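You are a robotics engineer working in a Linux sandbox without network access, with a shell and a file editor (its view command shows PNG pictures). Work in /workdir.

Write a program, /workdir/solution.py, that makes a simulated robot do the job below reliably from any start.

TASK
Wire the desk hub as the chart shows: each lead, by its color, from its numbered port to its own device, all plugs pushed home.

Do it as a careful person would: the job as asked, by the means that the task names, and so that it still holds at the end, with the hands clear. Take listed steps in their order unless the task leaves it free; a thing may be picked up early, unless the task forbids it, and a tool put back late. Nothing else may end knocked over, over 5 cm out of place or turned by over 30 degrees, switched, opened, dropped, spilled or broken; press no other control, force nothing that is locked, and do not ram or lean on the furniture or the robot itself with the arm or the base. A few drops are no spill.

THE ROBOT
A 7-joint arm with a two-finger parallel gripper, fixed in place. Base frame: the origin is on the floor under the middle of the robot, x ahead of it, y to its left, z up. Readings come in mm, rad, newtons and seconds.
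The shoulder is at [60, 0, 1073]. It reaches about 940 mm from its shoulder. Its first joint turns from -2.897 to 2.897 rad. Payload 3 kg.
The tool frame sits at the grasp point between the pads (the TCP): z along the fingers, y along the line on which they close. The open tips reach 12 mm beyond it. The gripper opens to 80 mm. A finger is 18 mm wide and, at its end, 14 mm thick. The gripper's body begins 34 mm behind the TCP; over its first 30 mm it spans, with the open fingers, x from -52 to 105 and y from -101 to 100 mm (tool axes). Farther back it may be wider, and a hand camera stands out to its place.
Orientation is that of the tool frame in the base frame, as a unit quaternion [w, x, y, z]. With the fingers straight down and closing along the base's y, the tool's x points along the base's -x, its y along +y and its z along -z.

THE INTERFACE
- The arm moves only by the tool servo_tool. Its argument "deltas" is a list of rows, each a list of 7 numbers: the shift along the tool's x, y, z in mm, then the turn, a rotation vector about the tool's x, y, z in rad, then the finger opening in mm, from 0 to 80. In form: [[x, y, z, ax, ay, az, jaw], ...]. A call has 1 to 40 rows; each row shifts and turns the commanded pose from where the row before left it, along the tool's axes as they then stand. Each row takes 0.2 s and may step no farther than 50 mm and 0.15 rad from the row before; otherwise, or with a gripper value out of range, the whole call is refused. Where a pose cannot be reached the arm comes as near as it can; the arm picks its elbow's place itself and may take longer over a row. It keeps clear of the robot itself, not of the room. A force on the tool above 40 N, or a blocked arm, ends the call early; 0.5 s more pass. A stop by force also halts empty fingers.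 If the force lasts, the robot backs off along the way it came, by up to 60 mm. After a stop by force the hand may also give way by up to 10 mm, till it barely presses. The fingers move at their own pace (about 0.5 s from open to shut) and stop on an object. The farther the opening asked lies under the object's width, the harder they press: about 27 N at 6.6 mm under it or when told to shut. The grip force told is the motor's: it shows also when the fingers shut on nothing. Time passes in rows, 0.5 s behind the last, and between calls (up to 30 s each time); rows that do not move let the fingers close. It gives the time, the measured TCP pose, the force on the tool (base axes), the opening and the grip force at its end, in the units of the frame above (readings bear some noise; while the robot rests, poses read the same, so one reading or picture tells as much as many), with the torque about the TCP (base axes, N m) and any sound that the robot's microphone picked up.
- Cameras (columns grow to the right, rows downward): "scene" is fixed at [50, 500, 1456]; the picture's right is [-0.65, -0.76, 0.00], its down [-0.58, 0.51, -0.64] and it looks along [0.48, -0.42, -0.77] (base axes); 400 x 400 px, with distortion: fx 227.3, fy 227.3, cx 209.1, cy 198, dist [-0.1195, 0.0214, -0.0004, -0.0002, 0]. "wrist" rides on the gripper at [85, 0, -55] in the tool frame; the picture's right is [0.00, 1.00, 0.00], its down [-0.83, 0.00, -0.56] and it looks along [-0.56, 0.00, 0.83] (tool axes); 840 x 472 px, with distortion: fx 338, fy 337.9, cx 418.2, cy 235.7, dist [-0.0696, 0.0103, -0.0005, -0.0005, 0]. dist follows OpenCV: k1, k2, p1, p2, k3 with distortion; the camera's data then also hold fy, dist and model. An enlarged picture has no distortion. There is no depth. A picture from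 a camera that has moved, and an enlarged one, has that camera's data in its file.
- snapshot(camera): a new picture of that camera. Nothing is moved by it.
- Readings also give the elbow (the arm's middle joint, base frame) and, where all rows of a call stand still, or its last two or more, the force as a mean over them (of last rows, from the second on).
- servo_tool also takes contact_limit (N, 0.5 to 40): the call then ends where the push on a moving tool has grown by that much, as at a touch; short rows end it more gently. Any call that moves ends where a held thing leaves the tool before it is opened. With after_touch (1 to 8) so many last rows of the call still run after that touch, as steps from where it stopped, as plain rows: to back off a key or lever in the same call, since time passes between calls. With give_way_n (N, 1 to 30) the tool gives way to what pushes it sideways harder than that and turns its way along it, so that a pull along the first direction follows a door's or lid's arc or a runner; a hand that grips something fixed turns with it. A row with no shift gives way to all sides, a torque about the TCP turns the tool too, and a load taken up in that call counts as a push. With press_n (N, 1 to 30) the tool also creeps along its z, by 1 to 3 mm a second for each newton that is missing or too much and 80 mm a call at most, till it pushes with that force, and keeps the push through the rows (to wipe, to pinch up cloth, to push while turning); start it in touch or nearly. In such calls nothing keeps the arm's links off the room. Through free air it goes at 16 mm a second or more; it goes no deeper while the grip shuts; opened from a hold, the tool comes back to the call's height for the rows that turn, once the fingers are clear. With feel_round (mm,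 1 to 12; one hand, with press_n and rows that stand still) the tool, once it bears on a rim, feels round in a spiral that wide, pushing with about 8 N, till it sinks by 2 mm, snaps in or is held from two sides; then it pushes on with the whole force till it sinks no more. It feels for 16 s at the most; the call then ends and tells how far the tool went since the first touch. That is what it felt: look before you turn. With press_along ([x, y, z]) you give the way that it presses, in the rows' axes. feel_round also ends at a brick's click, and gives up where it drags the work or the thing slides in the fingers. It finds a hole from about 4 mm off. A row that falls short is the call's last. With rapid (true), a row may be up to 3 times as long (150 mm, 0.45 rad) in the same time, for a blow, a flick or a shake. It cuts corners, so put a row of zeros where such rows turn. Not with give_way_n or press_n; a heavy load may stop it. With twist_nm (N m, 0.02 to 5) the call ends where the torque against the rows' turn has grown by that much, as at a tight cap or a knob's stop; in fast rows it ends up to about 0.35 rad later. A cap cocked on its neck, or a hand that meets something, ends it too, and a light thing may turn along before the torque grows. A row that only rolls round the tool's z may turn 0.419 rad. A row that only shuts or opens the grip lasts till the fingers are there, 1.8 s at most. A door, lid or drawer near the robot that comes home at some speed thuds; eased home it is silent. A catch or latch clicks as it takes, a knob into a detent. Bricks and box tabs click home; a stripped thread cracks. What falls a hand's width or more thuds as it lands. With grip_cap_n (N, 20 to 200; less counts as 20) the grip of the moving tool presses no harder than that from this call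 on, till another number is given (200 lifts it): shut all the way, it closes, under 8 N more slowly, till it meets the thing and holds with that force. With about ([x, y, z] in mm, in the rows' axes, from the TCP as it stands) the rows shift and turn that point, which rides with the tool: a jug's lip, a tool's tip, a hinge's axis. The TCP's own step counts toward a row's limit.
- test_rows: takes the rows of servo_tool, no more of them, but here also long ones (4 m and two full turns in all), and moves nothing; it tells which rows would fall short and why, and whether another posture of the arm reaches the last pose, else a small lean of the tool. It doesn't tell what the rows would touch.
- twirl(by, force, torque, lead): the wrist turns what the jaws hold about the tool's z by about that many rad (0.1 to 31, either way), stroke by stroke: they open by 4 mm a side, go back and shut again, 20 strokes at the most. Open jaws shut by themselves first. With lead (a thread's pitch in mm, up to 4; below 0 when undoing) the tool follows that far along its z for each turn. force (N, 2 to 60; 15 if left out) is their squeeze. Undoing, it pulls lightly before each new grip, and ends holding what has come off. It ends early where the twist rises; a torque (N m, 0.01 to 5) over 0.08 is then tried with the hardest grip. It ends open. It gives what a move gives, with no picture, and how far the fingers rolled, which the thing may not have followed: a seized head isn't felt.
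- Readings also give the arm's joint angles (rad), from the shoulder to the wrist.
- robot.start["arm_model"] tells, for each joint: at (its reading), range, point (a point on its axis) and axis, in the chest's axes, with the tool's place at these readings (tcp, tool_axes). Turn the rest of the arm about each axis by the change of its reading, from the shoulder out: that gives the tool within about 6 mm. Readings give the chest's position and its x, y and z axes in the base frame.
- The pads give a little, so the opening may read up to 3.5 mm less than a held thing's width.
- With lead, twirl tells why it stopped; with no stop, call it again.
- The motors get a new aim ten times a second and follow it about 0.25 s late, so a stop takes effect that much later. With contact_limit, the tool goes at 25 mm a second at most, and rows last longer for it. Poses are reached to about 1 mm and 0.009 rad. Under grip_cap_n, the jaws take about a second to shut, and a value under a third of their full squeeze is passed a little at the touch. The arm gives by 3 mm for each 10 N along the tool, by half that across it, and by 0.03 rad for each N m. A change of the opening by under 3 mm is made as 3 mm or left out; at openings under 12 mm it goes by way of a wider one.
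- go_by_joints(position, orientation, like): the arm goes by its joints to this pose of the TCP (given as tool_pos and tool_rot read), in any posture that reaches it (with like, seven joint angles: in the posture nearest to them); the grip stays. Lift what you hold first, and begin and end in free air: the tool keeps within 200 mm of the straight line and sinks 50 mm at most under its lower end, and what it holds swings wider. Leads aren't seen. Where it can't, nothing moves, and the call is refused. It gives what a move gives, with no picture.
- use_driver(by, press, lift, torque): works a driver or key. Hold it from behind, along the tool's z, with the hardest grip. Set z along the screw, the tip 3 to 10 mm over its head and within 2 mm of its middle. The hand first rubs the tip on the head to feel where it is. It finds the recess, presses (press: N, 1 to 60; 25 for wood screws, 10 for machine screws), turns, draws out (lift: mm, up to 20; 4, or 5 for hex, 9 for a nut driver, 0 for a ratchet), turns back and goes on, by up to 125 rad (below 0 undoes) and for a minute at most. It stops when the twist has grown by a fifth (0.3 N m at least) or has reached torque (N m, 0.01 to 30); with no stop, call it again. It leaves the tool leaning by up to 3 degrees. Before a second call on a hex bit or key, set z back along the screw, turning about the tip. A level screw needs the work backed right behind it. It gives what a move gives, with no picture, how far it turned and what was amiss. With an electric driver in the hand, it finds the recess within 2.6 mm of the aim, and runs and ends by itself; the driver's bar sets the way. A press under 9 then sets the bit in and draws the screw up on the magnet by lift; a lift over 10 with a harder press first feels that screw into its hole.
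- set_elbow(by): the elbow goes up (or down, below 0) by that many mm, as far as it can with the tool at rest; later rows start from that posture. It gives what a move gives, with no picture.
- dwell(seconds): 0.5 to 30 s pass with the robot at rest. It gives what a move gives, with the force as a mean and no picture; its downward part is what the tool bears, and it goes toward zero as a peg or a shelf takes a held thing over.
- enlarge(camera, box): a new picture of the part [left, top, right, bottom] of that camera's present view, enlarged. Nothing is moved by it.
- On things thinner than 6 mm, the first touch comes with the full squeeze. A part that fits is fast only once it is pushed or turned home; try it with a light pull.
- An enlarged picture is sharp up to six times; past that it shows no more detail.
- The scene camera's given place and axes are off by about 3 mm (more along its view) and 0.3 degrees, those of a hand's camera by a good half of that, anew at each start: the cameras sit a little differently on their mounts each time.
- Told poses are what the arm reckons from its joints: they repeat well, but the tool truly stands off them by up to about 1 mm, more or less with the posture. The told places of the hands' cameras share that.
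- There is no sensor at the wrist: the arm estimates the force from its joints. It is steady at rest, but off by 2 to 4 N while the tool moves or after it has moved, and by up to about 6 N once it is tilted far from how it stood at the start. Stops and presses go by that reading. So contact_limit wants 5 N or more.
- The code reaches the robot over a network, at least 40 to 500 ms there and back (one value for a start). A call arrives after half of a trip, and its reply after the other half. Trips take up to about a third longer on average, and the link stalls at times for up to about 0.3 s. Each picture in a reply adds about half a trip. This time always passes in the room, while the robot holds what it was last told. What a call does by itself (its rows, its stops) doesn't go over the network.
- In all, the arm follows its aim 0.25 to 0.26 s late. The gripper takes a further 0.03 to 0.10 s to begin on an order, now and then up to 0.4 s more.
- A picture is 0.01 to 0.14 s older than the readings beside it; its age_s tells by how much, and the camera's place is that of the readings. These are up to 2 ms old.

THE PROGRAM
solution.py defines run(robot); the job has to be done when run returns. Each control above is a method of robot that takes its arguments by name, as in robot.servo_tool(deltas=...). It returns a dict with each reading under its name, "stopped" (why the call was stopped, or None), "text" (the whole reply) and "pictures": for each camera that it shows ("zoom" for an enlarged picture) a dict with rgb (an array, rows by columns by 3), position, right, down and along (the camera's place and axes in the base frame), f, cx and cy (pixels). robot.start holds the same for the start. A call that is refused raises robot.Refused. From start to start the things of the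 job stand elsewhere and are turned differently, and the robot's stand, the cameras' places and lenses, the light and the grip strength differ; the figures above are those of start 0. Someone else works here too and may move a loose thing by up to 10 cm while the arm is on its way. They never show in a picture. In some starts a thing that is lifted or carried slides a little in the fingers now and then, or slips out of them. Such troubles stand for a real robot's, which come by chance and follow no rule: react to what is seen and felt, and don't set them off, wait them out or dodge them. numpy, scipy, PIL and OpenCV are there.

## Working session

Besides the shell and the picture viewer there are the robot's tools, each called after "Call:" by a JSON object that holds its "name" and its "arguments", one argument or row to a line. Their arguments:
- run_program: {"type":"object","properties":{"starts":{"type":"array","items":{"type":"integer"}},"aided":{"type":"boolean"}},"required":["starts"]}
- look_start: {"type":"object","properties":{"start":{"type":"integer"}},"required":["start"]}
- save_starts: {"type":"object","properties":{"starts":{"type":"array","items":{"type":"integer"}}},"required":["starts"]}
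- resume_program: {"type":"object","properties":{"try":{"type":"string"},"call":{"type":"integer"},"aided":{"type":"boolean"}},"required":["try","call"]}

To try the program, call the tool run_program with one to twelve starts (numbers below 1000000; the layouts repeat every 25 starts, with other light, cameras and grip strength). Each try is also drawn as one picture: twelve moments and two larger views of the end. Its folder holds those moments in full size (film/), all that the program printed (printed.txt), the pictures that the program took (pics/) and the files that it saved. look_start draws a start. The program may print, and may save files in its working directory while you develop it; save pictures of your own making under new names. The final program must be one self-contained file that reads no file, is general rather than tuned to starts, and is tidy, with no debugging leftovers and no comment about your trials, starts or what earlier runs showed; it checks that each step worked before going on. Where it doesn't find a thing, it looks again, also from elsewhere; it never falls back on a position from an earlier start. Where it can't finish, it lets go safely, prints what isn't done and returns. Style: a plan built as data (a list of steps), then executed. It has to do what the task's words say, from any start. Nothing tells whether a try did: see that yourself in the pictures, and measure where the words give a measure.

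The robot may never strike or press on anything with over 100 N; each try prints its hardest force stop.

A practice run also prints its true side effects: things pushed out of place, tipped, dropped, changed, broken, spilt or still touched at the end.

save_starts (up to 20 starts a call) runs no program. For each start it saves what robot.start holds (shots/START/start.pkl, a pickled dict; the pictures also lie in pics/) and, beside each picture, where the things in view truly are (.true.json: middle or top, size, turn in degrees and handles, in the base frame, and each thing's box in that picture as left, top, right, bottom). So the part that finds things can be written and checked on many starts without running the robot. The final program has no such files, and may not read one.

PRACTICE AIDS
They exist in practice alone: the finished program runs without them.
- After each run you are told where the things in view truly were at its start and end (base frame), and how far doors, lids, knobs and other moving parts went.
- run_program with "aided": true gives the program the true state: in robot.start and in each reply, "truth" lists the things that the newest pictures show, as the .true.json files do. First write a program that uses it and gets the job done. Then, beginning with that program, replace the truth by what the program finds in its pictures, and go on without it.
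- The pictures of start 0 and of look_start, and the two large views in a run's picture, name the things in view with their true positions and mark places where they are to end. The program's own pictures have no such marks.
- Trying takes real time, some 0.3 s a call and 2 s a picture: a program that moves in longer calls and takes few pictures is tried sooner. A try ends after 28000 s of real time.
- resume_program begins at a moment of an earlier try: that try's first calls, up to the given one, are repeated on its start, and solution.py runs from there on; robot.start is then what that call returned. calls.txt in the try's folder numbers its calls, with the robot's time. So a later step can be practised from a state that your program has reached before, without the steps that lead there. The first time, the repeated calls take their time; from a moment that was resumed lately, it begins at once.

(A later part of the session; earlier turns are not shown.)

Call:
{"name": "run_program", "arguments": {
  "starts": [42,44,45,46,47,48,49,25,29,34,35,39],
  "aided": true
}}

```text
start 42: the program ran to its end; ended at 1181 s after 696 calls; force stops 0; side effects: none; picture: runs/022_start42/film.png
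truly, at the start (base frame, mm): red lead middle [308.0, 414.0, 744.0]; red wide plug middle [297.0, 539.0, 745.0], turned 15.0 degrees; red small plug middle [242.0, 513.0, 745.0], turned 18.0 degrees; yellow lead middle [-6.0, 488.0, 742.0]; yellow wide plug middle [-7.0, 612.0, 745.0], turned 14.0 degrees; yellow small plug middle [-65.0, 595.0, 745.0], turned 14.0 degrees; white lead middle [50.0, 494.0, 744.0]; white wide plug middle [119.0, 586.0, 745.0], turned -18.0 degrees; white small plug middle [71.0, 625.0, 745.0], turned -18.0 degrees; green lead middle [554.0, 390.0, 742.0]; green wide plug middle [579.0, 511.0, 745.0], turned -26.0 degrees; green small plug middle [632.0, 483.0, 745.0], turned -26.0 degrees; orange lead middle [389.0, 504.0, 746.0]; orange wide plug middle [338.0, 613.0, 745.0], turned 12.0 degrees; orange small plug middle [397.0, 625.0, 745.0], turned 12.0 degrees; blue lead middle [386.0, 398.0, 742.0]
truly, at the end (base frame, mm): red lead middle [104.0, 541.0, 757.0]; red wide plug middle [225.0, 640.0, 776.0], turned 0.0 degrees; red small plug middle [-30.0, 639.0, 776.0], turned 1.0 degrees; yellow lead middle [168.0, 541.0, 757.0]; yellow wide plug middle [293.0, 640.0, 776.0], turned 0.0 degrees; yellow small plug middle [57.0, 639.0, 776.0], turned 0.0 degrees; white lead middle [171.0, 535.0, 755.0]; white wide plug middle [259.0, 640.0, 776.0], turned -1.0 degrees; white small plug middle [145.0, 640.0, 776.0], turned 0.0 degrees; green lead middle [400.0, 526.0, 757.0]; green wide plug middle [328.0, 640.0, 776.0], turned 0.0 degrees; green small plug middle [475.0, 639.0, 776.0], turned 0.0 degrees; orange lead middle [480.0, 527.0, 757.0]; orange wide plug middle [395.0, 640.0, 776.0], turned 0.0 degrees; orange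 small plug middle [563.0, 639.0, 776.0], turned 0.0 degrees; blue lead middle [509.0, 550.0, 756.0]
All six leads are plugged in.

start 44: the program ran to its end; ended at 1044 s after 692 calls; force stops 0; side effects: none; picture: runs/022_start44/film.png
truly, at the start (base frame, mm): red lead middle [474.0, 314.0, 742.0]; red wide plug middle [593.0, 346.0, 745.0], turned -60.0 degrees; red small plug middle [563.0, 397.0, 745.0], turned -60.0 degrees; yellow lead middle [264.0, 467.0, 742.0]; yellow wide plug middle [386.0, 488.0, 745.0], turned -66.0 degrees; yellow small plug middle [361.0, 542.0, 745.0], turned -66.0 degrees; white lead middle [410.0, 285.0, 743.0]; white wide plug middle [524.0, 322.0, 746.0], turned -46.0 degrees; white small plug middle [492.0, 386.0, 745.0], turned -54.0 degrees; green lead middle [612.0, -16.0, 743.0]; green wide plug middle [658.0, 98.0, 746.0], turned -34.0 degrees; green small plug middle [705.0, 64.0, 745.0], turned -36.0 degrees; orange lead middle [615.0, 163.0, 742.0]; orange wide plug middle [641.0, 284.0, 745.0], turned -25.0 degrees; orange small plug middle [694.0, 257.0, 745.0], turned -26.0 degrees; blue lead middle [682.0, 108.0, 742.0]
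truly, at the end (base frame, mm): red lead middle [432.0, 420.0, 758.0]; red wide plug middle [577.0, 400.0, 776.0], turned -46.0 degrees; red small plug middle [395.0, 580.0, 776.0], turned -44.0 degrees; yellow lead middle [464.0, 368.0, 757.0]; yellow wide plug middle [625.0, 352.0, 776.0], turned -45.0 degrees; yellow small plug middle [457.0, 518.0, 776.0], turned -45.0 degrees; white lead middle [475.0, 337.0, 753.0]; white wide plug middle [601.0, 376.0, 776.0], turned -45.0 degrees; white small plug middle [520.0, 456.0, 776.0], turned -45.0 degrees; green lead middle [619.0, 195.0, 758.0]; green wide plug middle [649.0, 328.0, 776.0], turned -45.0 degrees; green small plug middle [753.0, 222.0, 776.0], turned -45.0 degrees; orange lead middle [680.0, 138.0, 754.0]; orange wide plug middle [697.0, 279.0, 776.0], turned -45.0 degrees; orange small plug middle [815.0, 160.0, 776.0], turned -45.0 degrees; blue lead middle [712.0, 138.0, 759.0]
All six leads are plugged in.

start 45: the program ran to its end; ended at 1593 s after 1011 calls; force stops 0; side effects: none; picture: runs/022_start45/film.png
truly, at the start (base frame, mm): red lead middle [244.0, 505.0, 742.0]; red wide plug middle [267.0, 626.0, 745.0], turned 3.0 degrees; red small plug middle [207.0, 621.0, 745.0], turned 3.0 degrees; yellow lead middle [34.0, 479.0, 742.0]; yellow wide plug middle [35.0, 602.0, 745.0], turned 14.0 degrees; yellow small plug middle [-23.0, 587.0, 745.0], turned 14.0 degrees; white lead middle [203.0, 415.0, 743.0]; white wide plug middle [245.0, 531.0, 745.0], turned -4.0 degrees; white small plug middle [185.0, 538.0, 745.0], turned -6.0 degrees; green lead middle [548.0, 462.0, 744.0]; green wide plug middle [569.0, 581.0, 745.0], turned -19.0 degrees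; green small plug middle [625.0, 559.0, 745.0], turned -23.0 degrees; orange lead middle [348.0, 401.0, 742.0]; orange wide plug middle [328.0, 523.0, 745.0], turned -5.0 degrees; orange small plug middle [387.0, 517.0, 745.0], turned -5.0 degrees; blue lead middle [461.0, 497.0, 743.0]
truly, at the end (base frame, mm): red lead middle [109.0, 547.0, 756.0]; red wide plug middle [225.0, 640.0, 776.0], turned 0.0 degrees; red small plug middle [-31.0, 639.0, 776.0], turned 1.0 degrees; yellow lead middle [161.0, 545.0, 759.0]; yellow wide plug middle [293.0, 640.0, 776.0], turned -1.0 degrees; yellow small plug middle [57.0, 639.0, 776.0], turned 0.0 degrees; white lead middle [177.0, 532.0, 756.0]; white wide plug middle [260.0, 640.0, 776.0], turned 1.0 degrees; white small plug middle [145.0, 641.0, 776.0], turned 0.0 degrees; green lead middle [432.0, 538.0, 756.0]; green wide plug middle [327.0, 640.0, 776.0], turned -1.0 degrees; green small plug middle [475.0, 639.0, 775.0], turned 0.0 degrees; orange lead middle [485.0, 528.0, 757.0]; orange wide plug middle [395.0, 640.0, 776.0], turned 0.0 degrees; orange small plug middle [563.0, 639.0, 776.0], turned 0.0 degrees; blue lead middle [442.0, 518.0, 752.0]
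Not done: blue lead into FAN

start 46: the program ran to its end; ended at 1355 s after 735 calls; force stops 0; side effects: none; picture: runs/022_start46/film.png
truly, at the start (base frame, mm): red lead middle [509.0, 171.0, 742.0]; red wide plug middle [598.0, 256.0, 745.0], turned -32.0 degrees; red small plug middle [547.0, 287.0, 745.0], turned -32.0 degrees; yellow lead middle [267.0, 238.0, 742.0]; yellow wide plug middle [388.0, 260.0, 745.0], turned -65.0 degrees; yellow small plug middle [362.0, 314.0, 745.0], turned -65.0 degrees; white lead middle [392.0, 334.0, 743.0]; white wide plug middle [489.0, 412.0, 745.0], turned -31.0 degrees; white small plug middle [438.0, 443.0, 745.0], turned -31.0 degrees; green lead middle [744.0, -79.0, 742.0]; green wide plug middle [769.0, 42.0, 745.0], turned -26.0 degrees; green small plug middle [822.0, 14.0, 745.0], turned -26.0 degrees; orange lead middle [598.0, 60.0, 743.0]; orange wide plug middle [597.0, 183.0, 745.0], turned -14.0 degrees; orange small plug middle [656.0, 169.0, 745.0], turned -14.0 degrees; blue lead middle [582.0, 45.0, 744.0]
truly, at the end (base frame, mm): red lead middle [420.0, 345.0, 758.0]; red wide plug middle [577.0, 329.0, 776.0], turned -45.0 degrees; red small plug middle [395.0, 509.0, 776.0], turned -44.0 degrees; yellow lead middle [468.0, 291.0, 758.0]; yellow wide plug middle [625.0, 281.0, 776.0], turned -45.0 degrees; yellow small plug middle [457.0, 447.0, 776.0], turned -45.0 degrees; white lead middle [459.0, 303.0, 756.0]; white wide plug middle [601.0, 305.0, 776.0], turned -46.0 degrees; white small plug middle [520.0, 386.0, 776.0], turned -45.0 degrees; green lead middle [613.0, 138.0, 758.0]; green wide plug middle [648.0, 257.0, 776.0], turned -48.0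 degrees; green small plug middle [753.0, 151.0, 776.0], turned -45.0 degrees; orange lead middle [684.0, 108.0, 762.0]; orange wide plug middle [697.0, 209.0, 776.0], turned -45.0 degrees; orange small plug middle [814.0, 89.0, 776.0], turned -46.0 degrees; blue lead middle [723.0, 60.0, 758.0]
All six leads are plugged in.

start 47: the program ran to its end; ended at 957 s after 602 calls; force stops 0; side effects: none; picture: runs/022_start47/film.png
truly, at the start (base frame, mm): red lead middle [557.0, 264.0, 742.0]; red wide plug middle [634.0, 361.0, 745.0], turned -24.0 degrees; red small plug middle [578.0, 385.0, 745.0], turned -24.0 degrees; yellow lead middle [264.0, 378.0, 742.0]; yellow wide plug middle [374.0, 433.0, 745.0], turned -49.0 degrees; yellow small plug middle [334.0, 477.0, 745.0], turned -49.0 degrees; white lead middle [406.0, 386.0, 742.0]; white wide plug middle [503.0, 462.0, 745.0], turned -38.0 degrees; white small plug middle [456.0, 499.0, 745.0], turned -38.0 degrees; green lead middle [737.0, 126.0, 743.0]; green wide plug middle [838.0, 197.0, 745.0], turned -77.0 degrees; green small plug middle [851.0, 138.0, 745.0], turned -77.0 degrees; orange lead middle [658.0, 200.0, 742.0]; orange wide plug middle [695.0, 316.0, 745.0], turned -28.0 degrees; orange small plug middle [747.0, 286.0, 745.0], turned -29.0 degrees; blue lead middle [664.0, 54.0, 742.0]
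truly, at the end (base frame, mm): red lead middle [460.0, 450.0, 756.0]; red wide plug middle [612.0, 435.0, 776.0], turned -44.0 degrees; red small plug middle [430.0, 615.0, 776.0], turned -44.0 degrees; yellow lead middle [504.0, 396.0, 759.0]; yellow wide plug middle [660.0, 387.0, 776.0], turned -45.0 degrees; yellow small plug middle [492.0, 553.0, 776.0], turned -45.0 degrees; white lead middle [506.0, 386.0, 754.0]; white wide plug middle [636.0, 411.0, 776.0], turned -45.0 degrees; white small plug middle [556.0, 492.0, 776.0], turned -45.0 degrees; green lead middle [683.0, 227.0, 754.0]; green wide plug middle [684.0, 363.0, 776.0], turned -45.0 degrees; green small plug middle [788.0, 257.0, 776.0], turned -45.0 degrees; orange lead middle [707.0, 181.0, 756.0]; orange wide plug middle [732.0, 315.0, 776.0], turned -45.0 degrees; orange small plug middle [850.0, 195.0, 776.0], turned -45.0 degrees; blue lead middle [744.0, 181.0, 757.0]
truly, parts that move: pink mailer right front ear turns from 90 (shut) to 0 (open) degrees: -0 at the start, -0 to -0 on the way, -0 at the end
All six leads are plugged in.

start 48: the program ran to its end; ended at 1204 s after 630 calls; force stops 0; side effects: none; picture: runs/022_start48/film.png
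truly, at the start (base frame, mm): red lead middle [367.0, 328.0, 742.0]; red wide plug middle [475.0, 268.0, 745.0], turned -105.0 degrees; red small plug middle [489.0, 326.0, 745.0], turned -105.0 degrees; yellow lead middle [329.0, 566.0, 742.0]; yellow wide plug middle [432.0, 497.0, 745.0], turned -110.0 degrees; yellow small plug middle [451.0, 554.0, 745.0], turned -110.0 degrees; white lead middle [464.0, 428.0, 742.0]; white wide plug middle [581.0, 386.0, 745.0], turned -96.0 degrees; white small plug middle [587.0, 446.0, 745.0], turned -96.0 degrees; green lead middle [371.0, 1.0, 742.0]; green wide plug middle [492.0, -22.0, 745.0], turned -115.0 degrees; green small plug middle [466.0, -76.0, 745.0], turned -115.0 degrees; orange lead middle [424.0, 207.0, 742.0]; orange wide plug middle [548.0, 205.0, 745.0], turned -105.0 degrees; orange small plug middle [531.0, 147.0, 745.0], turned -105.0 degrees; blue lead middle [451.0, 67.0, 742.0]
truly, at the end (base frame, mm): red lead middle [492.0, 444.0, 757.0]; red wide plug middle [590.0, 325.0, 776.0], turned -90.0 degrees; red small plug middle [589.0, 581.0, 776.0], turned -89.0 degrees; yellow lead middle [486.0, 375.0, 759.0]; yellow wide plug middle [590.0, 257.0, 776.0], turned -90.0 degrees; yellow small plug middle [589.0, 493.0, 776.0], turned -90.0 degrees; white lead middle [482.0, 373.0, 755.0]; white wide plug middle [590.0, 292.0, 776.0], turned -91.0 degrees; white small plug middle [591.0, 405.0, 776.0], turned -90.0 degrees; green lead middle [476.0, 150.0, 757.0]; green wide plug middle [590.0, 223.0, 776.0], turned -90.0 degrees; green small plug middle [589.0, 75.0, 776.0], turned -90.0 degrees; orange lead middle [478.0, 67.0, 754.0]; orange wide plug middle [590.0, 155.0, 776.0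], turned -90.0 degrees; orange small plug middle [589.0, -13.0, 776.0], turned -90.0 degrees; blue lead middle [500.0, 44.0, 759.0]
All six leads are plugged in.

start 49: the program ran to its end; ended at 1069 s after 602 calls; force stops 0; side effects: none; picture: runs/022_start49/film.png
truly, at the start (base frame, mm): red lead middle [400.0, 272.0, 742.0]; red wide plug middle [515.0, 317.0, 745.0], turned -55.0 degrees; red small plug middle [479.0, 365.0, 745.0], turned -55.0 degrees; yellow lead middle [222.0, 456.0, 742.0]; yellow wide plug middle [334.0, 508.0, 745.0], turned -51.0 degrees; white lead middle [283.0, 325.0, 742.0]; white wide plug middle [392.0, 382.0, 745.0], turned -48.0 degrees; white small plug middle [353.0, 427.0, 745.0], turned -48.0 degrees; green lead middle [744.0, 29.0, 742.0]; green wide plug middle [745.0, 152.0, 745.0], turned -15.0 degrees; green small plug middle [803.0, 135.0, 745.0], turned -15.0 degrees; orange lead middle [503.0, 215.0, 742.0]; orange wide plug middle [590.0, 302.0, 745.0], turned -59.0 degrees; orange small plug middle [620.0, 250.0, 745.0], turned -59.0 degrees; blue lead middle [548.0, 131.0, 742.0]; blue wide plug middle [644.0, 208.0, 745.0], turned -65.0 degrees
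truly, at the end (base frame, mm): red lead middle [393.0, 449.0, 757.0]; red wide plug middle [541.0, 435.0, 776.0], turned -45.0 degrees; red small plug middle [359.0, 615.0, 776.0], turned -45.0 degrees; yellow lead middle [429.0, 411.0, 758.0]; yellow wide plug middle [589.0, 387.0, 776.0], turned -45.0 degrees; yellow small plug middle [422.0, 553.0, 776.0], turned -45.0 degrees; white lead middle [433.0, 387.0, 756.0]; white wide plug middle [565.0, 411.0, 776.0], turned -44.0 degrees; white small plug middle [485.0, 492.0, 776.0], turned -45.0 degrees; green lead middle [586.0, 228.0, 758.0]; green wide plug middle [614.0, 363.0, 776.0], turned -45.0 degrees; green small plug middle [717.0, 257.0, 776.0], turned -45.0 degrees; orange lead middle [631.0, 192.0, 757.0]; orange wide plug middle [661.0, 314.0, 776.0], turned -44.0 degrees; orange small plug middle [779.0, 195.0, 775.0], turned -45.0 degrees; blue lead middle [681.0, 188.0, 765.0]
All six leads are plugged in.

start 25: the program ran to its end; ended at 1424 s after 849 calls; force stops 0; side effects: none; picture: runs/022_start25/film.png
truly, at the start (base frame, mm): red lead middle [448.0, 278.0, 743.0]; red wide plug middle [567.0, 308.0, 745.0], turned -63.0 degrees; red small plug middle [538.0, 361.0, 745.0], turned -63.0 degrees; yellow lead middle [272.0, 464.0, 742.0]; yellow wide plug middle [396.0, 464.0, 745.0], turned -76.0 degrees; yellow small plug middle [380.0, 522.0, 745.0], turned -76.0 degrees; white lead middle [370.0, 258.0, 743.0]; white wide plug middle [459.0, 344.0, 746.0], turned -32.0 degrees; white small plug middle [408.0, 376.0, 745.0], turned -32.0 degrees; green lead middle [700.0, 22.0, 742.0]; green wide plug middle [800.0, 102.0, 745.0], turned -81.0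 degrees; green small plug middle [808.0, 42.0, 745.0], turned -81.0 degrees; orange lead middle [615.0, 176.0, 742.0]; orange wide plug middle [647.0, 295.0, 745.0], turned -29.0 degrees; orange small plug middle [699.0, 265.0, 745.0], turned -29.0 degrees; blue lead middle [616.0, 36.0, 742.0]
truly, at the end (base frame, mm): red lead middle [319.0, 473.0, 755.0]; red wide plug middle [272.0, 377.0, 750.0], turned -133.0 degrees; red small plug middle [395.0, 580.0, 776.0], turned -44.0 degrees; yellow lead middle [461.0, 373.0, 759.0]; yellow wide plug middle [625.0, 352.0, 776.0], turned -46.0 degrees; yellow small plug middle [457.0, 518.0, 776.0], turned -46.0 degrees; white lead middle [463.0, 356.0, 758.0]; white wide plug middle [599.0, 376.0, 776.0], turned -49.0 degrees; white small plug middle [519.0, 457.0, 776.0], turned -47.0 degrees; green lead middle [633.0, 185.0, 759.0]; green wide plug middle [649.0, 328.0, 776.0], turned -45.0 degrees; green small plug middle [753.0, 222.0, 776.0], turned -45.0 degrees; orange lead middle [681.0, 139.0, 758.0]; orange wide plug middle [697.0, 280.0, 776.0], turned -45.0 degrees; orange small plug middle [815.0, 160.0, 776.0], turned -46.0 degrees; blue lead middle [712.0, 134.0, 761.0]
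Not done: red lead into port 1

start 29: the program ran to its end; ended at 1032 s after 632 calls; force stops 0; side effects: none; picture: runs/022_start29/film.png
truly, at the start (base frame, mm): red lead middle [464.0, 192.0, 742.0]; red wide plug middle [540.0, 289.0, 745.0], turned -24.0 degrees; red small plug middle [485.0, 313.0, 745.0], turned -24.0 degrees; yellow lead middle [235.0, 506.0, 742.0]; yellow wide plug middle [357.0, 490.0, 745.0], turned -83.0 degrees; yellow small plug middle [349.0, 550.0, 745.0], turned -83.0 degrees; white lead middle [309.0, 342.0, 742.0]; white wide plug middle [418.0, 400.0, 745.0], turned -48.0 degrees; white small plug middle [379.0, 445.0, 745.0], turned -48.0 degrees; green lead middle [673.0, -34.0, 742.0]; green wide plug middle [764.0, 48.0, 745.0], turned -62.0 degrees; green small plug middle [791.0, -6.0, 745.0], turned -62.0 degrees; orange lead middle [539.0, 99.0, 742.0]; orange wide plug middle [572.0, 218.0, 745.0], turned -29.0 degrees; orange small plug middle [624.0, 187.0, 745.0], turned -29.0 degrees; blue lead middle [571.0, 21.0, 742.0]
truly, at the end (base frame, mm): red lead middle [389.0, 379.0, 756.0]; red wide plug middle [541.0, 364.0, 776.0], turned -45.0 degrees; red small plug middle [359.0, 545.0, 776.0], turned -44.0 degrees; yellow lead middle [437.0, 324.0, 759.0]; yellow wide plug middle [589.0, 316.0, 776.0], turned -45.0 degrees; yellow small plug middle [422.0, 482.0, 776.0], turned -45.0 degrees; white lead middle [433.0, 318.0, 755.0]; white wide plug middle [565.0, 340.0, 776.0], turned -45.0 degrees; white small plug middle [485.0, 421.0, 776.0], turned -45.0 degrees; green lead middle [584.0, 160.0, 757.0]; green wide plug middle [614.0, 292.0, 776.0], turned -45.0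 degrees; green small plug middle [717.0, 187.0, 776.0], turned -45.0 degrees; orange lead middle [642.0, 105.0, 755.0]; orange wide plug middle [662.0, 244.0, 776.0], turned -44.0 degrees; orange small plug middle [779.0, 124.0, 776.0], turned -45.0 degrees; blue lead middle [676.0, 102.0, 758.0]
All six leads are plugged in.

start 34: the program ran to its end; ended at 925 s after 613 calls; force stops 0; side effects: none; picture: runs/022_start34/film.png
truly, at the start (base frame, mm): red lead middle [207.0, 403.0, 742.0]; red wide plug middle [228.0, 524.0, 745.0], turned 4.0 degrees; red small plug middle [168.0, 519.0, 745.0], turned 4.0 degrees; yellow lead middle [-81.0, 428.0, 742.0]; yellow wide plug middle [9.0, 513.0, 745.0], turned -32.0 degrees; yellow small plug middle [-43.0, 544.0, 745.0], turned -32.0 degrees; white lead middle [57.0, 363.0, 742.0]; white wide plug middle [148.0, 447.0, 745.0], turned -33.0 degrees; white small plug middle [97.0, 480.0, 745.0], turned -33.0 degrees; green lead middle [529.0, 463.0, 743.0]; green wide plug middle [553.0, 584.0, 745.0], turned -26.0 degrees; green small plug middle [607.0, 557.0, 745.0], turned -27.0 degrees; orange lead middle [324.0, 395.0, 742.0]; orange wide plug middle [288.0, 513.0, 745.0], turned 3.0 degrees; orange small plug middle [348.0, 515.0, 745.0], turned 3.0 degrees; blue lead middle [480.0, 354.0, 743.0]
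truly, at the end (base frame, mm): red lead middle [73.0, 501.0, 761.0]; red wide plug middle [175.0, 590.0, 776.0], turned 1.0 degrees; red small plug middle [-81.0, 589.0, 776.0], turned 1.0 degrees; yellow lead middle [117.0, 489.0, 760.0]; yellow wide plug middle [243.0, 590.0, 776.0], turned 0.0 degrees; yellow small plug middle [7.0, 589.0, 776.0], turned 0.0 degrees; white lead middle [143.0, 476.0, 755.0]; white wide plug middle [209.0, 590.0, 776.0], turned -1.0 degrees; white small plug middle [95.0, 591.0, 776.0], turned 0.0 degrees; green lead middle [372.0, 481.0, 757.0]; green wide plug middle [277.0, 590.0, 776.0], turned -1.0 degrees; green small plug middle [425.0, 589.0, 776.0], turned 0.0 degrees; orange lead middle [411.0, 482.0, 756.0]; orange wide plug middle [345.0, 590.0, 776.0], turned 0.0 degrees; orange small plug middle [513.0, 589.0, 776.0], turned 0.0 degrees; blue lead middle [457.0, 498.0, 762.0]
All six leads are plugged in.

start 35: the program ran to its end; ended at 1490 s after 935 calls; force stops 0; side effects: none; picture: runs/022_start35/film.png
truly, at the start (base frame, mm): red lead middle [189.0, 396.0, 742.0]; red wide plug middle [243.0, 506.0, 745.0], turned -12.0 degrees; red small plug middle [185.0, 518.0, 745.0], turned -12.0 degrees; yellow lead middle [-18.0, 469.0, 742.0]; yellow wide plug middle [9.0, 590.0, 745.0], turned 1.0 degrees; yellow small plug middle [-51.0, 587.0, 745.0], turned 1.0 degrees; white lead middle [66.0, 494.0, 742.0]; white wide plug middle [123.0, 604.0, 745.0], turned -13.0 degrees; white small plug middle [65.0, 618.0, 745.0], turned -13.0 degrees; green lead middle [544.0, 439.0, 742.0]; green wide plug middle [519.0, 559.0, 745.0], turned -2.0 degrees; green small plug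 middle [579.0, 556.0, 745.0], turned -2.0 degrees; orange lead middle [267.0, 496.0, 742.0]; orange wide plug middle [249.0, 622.0, 745.0], turned -34.0 degrees; orange small plug middle [298.0, 588.0, 745.0], turned -34.0 degrees; blue lead middle [483.0, 502.0, 742.0]
truly, at the end (base frame, mm): red lead middle [60.0, 544.0, 757.0]; red wide plug middle [175.0, 640.0, 775.0], turned 0.0 degrees; red small plug middle [-81.0, 639.0, 776.0], turned 1.0 degrees; yellow lead middle [114.0, 542.0, 758.0]; yellow wide plug middle [243.0, 640.0, 776.0], turned -1.0 degrees; yellow small plug middle [7.0, 639.0, 776.0], turned 0.0 degrees; white lead middle [131.0, 531.0, 755.0]; white wide plug middle [209.0, 640.0, 776.0], turned 0.0 degrees; white small plug middle [95.0, 641.0, 776.0], turned 0.0 degrees; green lead middle [353.0, 526.0, 757.0]; green wide plug middle [277.0, 640.0, 776.0], turned 0.0 degrees; green small plug middle [425.0, 639.0, 776.0], turned 0.0 degrees; orange lead middle [409.0, 492.0, 750.0]; orange wide plug middle [242.0, 455.0, 748.0], turned 17.0 degrees; orange small plug middle [513.0, 639.0, 776.0], turned 0.0 degrees; blue lead middle [450.0, 552.0, 756.0]
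Not done: orange lead into port 6

start 39: the program ran to its end; ended at 1384 s after 911 calls; force stops 0; side effects: none; picture: runs/022_start39/film.png
truly, at the start (base frame, mm): red lead middle [413.0, 353.0, 743.0]; red wide plug middle [530.0, 392.0, 745.0], turned -57.0 degrees; red small plug middle [497.0, 442.0, 745.0], turned -57.0 degrees; yellow lead middle [280.0, 575.0, 742.0]; yellow wide plug middle [364.0, 666.0, 745.0], turned -29.0 degrees; yellow small plug middle [311.0, 694.0, 745.0], turned -29.0 degrees; white lead middle [359.0, 391.0, 743.0]; white wide plug middle [418.0, 502.0, 745.0], turned -14.0 degrees; white small plug middle [359.0, 514.0, 745.0], turned -13.0 degrees; green lead middle [693.0, 153.0, 742.0]; green wide plug middle [771.0, 255.0, 745.0], turned -63.0 degrees; green small plug middle [797.0, 201.0, 745.0], turned -63.0 degrees; orange lead middle [511.0, 313.0, 742.0]; orange wide plug middle [605.0, 394.0, 745.0], turned -63.0 degrees; orange small plug middle [630.0, 340.0, 745.0], turned -63.0 degrees; blue lead middle [595.0, 139.0, 742.0]
truly, at the end (base frame, mm): red lead middle [386.0, 521.0, 757.0]; red wide plug middle [541.0, 506.0, 776.0], turned -45.0 degrees; red small plug middle [359.0, 686.0, 776.0], turned -44.0 degrees; yellow lead middle [425.0, 486.0, 760.0]; yellow wide plug middle [589.0, 458.0, 776.0], turned -45.0 degrees; yellow small plug middle [421.0, 624.0, 776.0], turned -45.0 degrees; white lead middle [445.0, 438.0, 754.0]; white wide plug middle [565.0, 482.0, 776.0], turned -45.0 degrees; white small plug middle [485.0, 563.0, 776.0], turned -45.0 degrees; green lead middle [614.0, 286.0, 755.0]; green wide plug middle [613.0, 433.0, 776.0], turned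 -45.0 degrees; green small plug middle [717.0, 328.0, 776.0], turned -45.0 degrees; orange lead middle [634.0, 262.0, 756.0]; orange wide plug middle [662.0, 385.0, 776.0], turned -45.0 degrees; orange small plug middle [780.0, 266.0, 776.0], turned -45.0 degrees; blue lead middle [677.0, 241.0, 760.0]
All six leads are plugged in.
```

```bash
cd /workdir && ls && python3 sm.py 022 -b 45 2>&1 | head -120
```

```text
build.sh
dev.py
e1.py
ed.py
exp1.py
exp2.py
exp3.py
exp4.py
exp5.py
exp6.py
exp7.py
exp8.py
exp8b.py
exp9.py
explib.py
held.pkl
ik.py
lg.sh
lib0.py
mont.py
mp.py
pics
pv.py
rigs.pkl
runs
shots
show.py
show2.py
sm.py
solution.py
src
src_010
src_011
src_014
src_015
src_017
src_022
start0
swing.pkl
t1.py
t10.py
t11.py
t12.py
t13.py
t14.py
t15.py
t16.py
t16b.py
t17.py
t18.py
t19.py
t2.py
t20.py
t21.py
t3.py
t4.py
t5.py
t6.py
t7.py
t8.py
t9.py
t_chart.py
t_chart0.py
t_hue.py
t_mask.py
t_plug.py
t_rig.py
t_seg.py
t_spot.py
tab.py
tmp_a.py
view
== 45
   ok: op6~ op6= bFA~ bFA= bp5~ bp5= gMI~ gMI= rp1~ rp1= rDR~ rDR= yCA~ yCA= wLI wp2 yp3 yCA
319 red>DRIVE (-92,-7,6@-46 m.008) b15t29y26S CROWD4 w12.6 lay_down x
350 red>DRIVE (-128,250,5@35 m.005) b20t29y0 w13.3 H[1,-0.7,5.2,p-0,e0.14] ASKEW lay_down x
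   ok: rDR rp1 gp4 gMI
500 blue>FAN (-91,-71,6@36 m.010) b15t4y0S CROWD4 w12.9 lay_down x
531 blue>FAN (-104,-294,7@-7 m.031) b30t29y0 CROWD2 w16.6 x
547 blue>FAN (-105,-294,7@-7 m.034) b23t4y0S w16.3 x
563 blue>FAN (-105,-293,7@-8 m.035) b30t29y0 w16.6 x
585 blue>FAN (-104,-293,6@-8 m.036) b30t29y0 CROWD2 w16.6 x
   seats #614 
614 blue>port5 (-95,-99,5@56 m.004) b20t4y0S CROWD4 w15.9 cov lay_down x
641 blue>port5 (-93,-9,5@23 m.007) b20t4y0S w16.3 lay_down x
   ok: bp5
689 orange>VIDEO (-128,-74,5@1 m.004) b23t4y0S CROWD6 PULL#701 [-196,-77@4 -264,-69 c3.4 w2.2 x
   ok: oVI op6
765 blue>FAN (-156,-220,6@-29 m.018) b20t4y0S CROWD3 w16.3 x
793 blue>FAN (-154,-220,7@-28 m.015) b20t4y0S w16.3 x
815 blue>FAN (-154,-220,7@-28 m.014) b20t4y0S w16.3 x
837 blue>FAN (-154,-220,7@-28 m.015) b20t4y0S w16.3 x
859 blue>FAN (-154,-220,7@-28 m.014) b20t4y0S w16.3 x
   seats #889 
889 blue>FAN (-153,-220,7@-28 m.015) b20t4y0S w16.3 x
912 blue>FAN (-153,-219,7@-28 m.015) b20t4y0S CROWD2 w16.3 x
934 blue>FAN (-152,-219,7@-28 m.014) b20t4y0S w16.3 x
956 blue>FAN (-151,-219,7@-27 m.014) b20t4y0S w16.3 x
978 blue>FAN (-151,-219,7@-27 m.015) b20t4y0S w16.3 x
   seats #1008 
```

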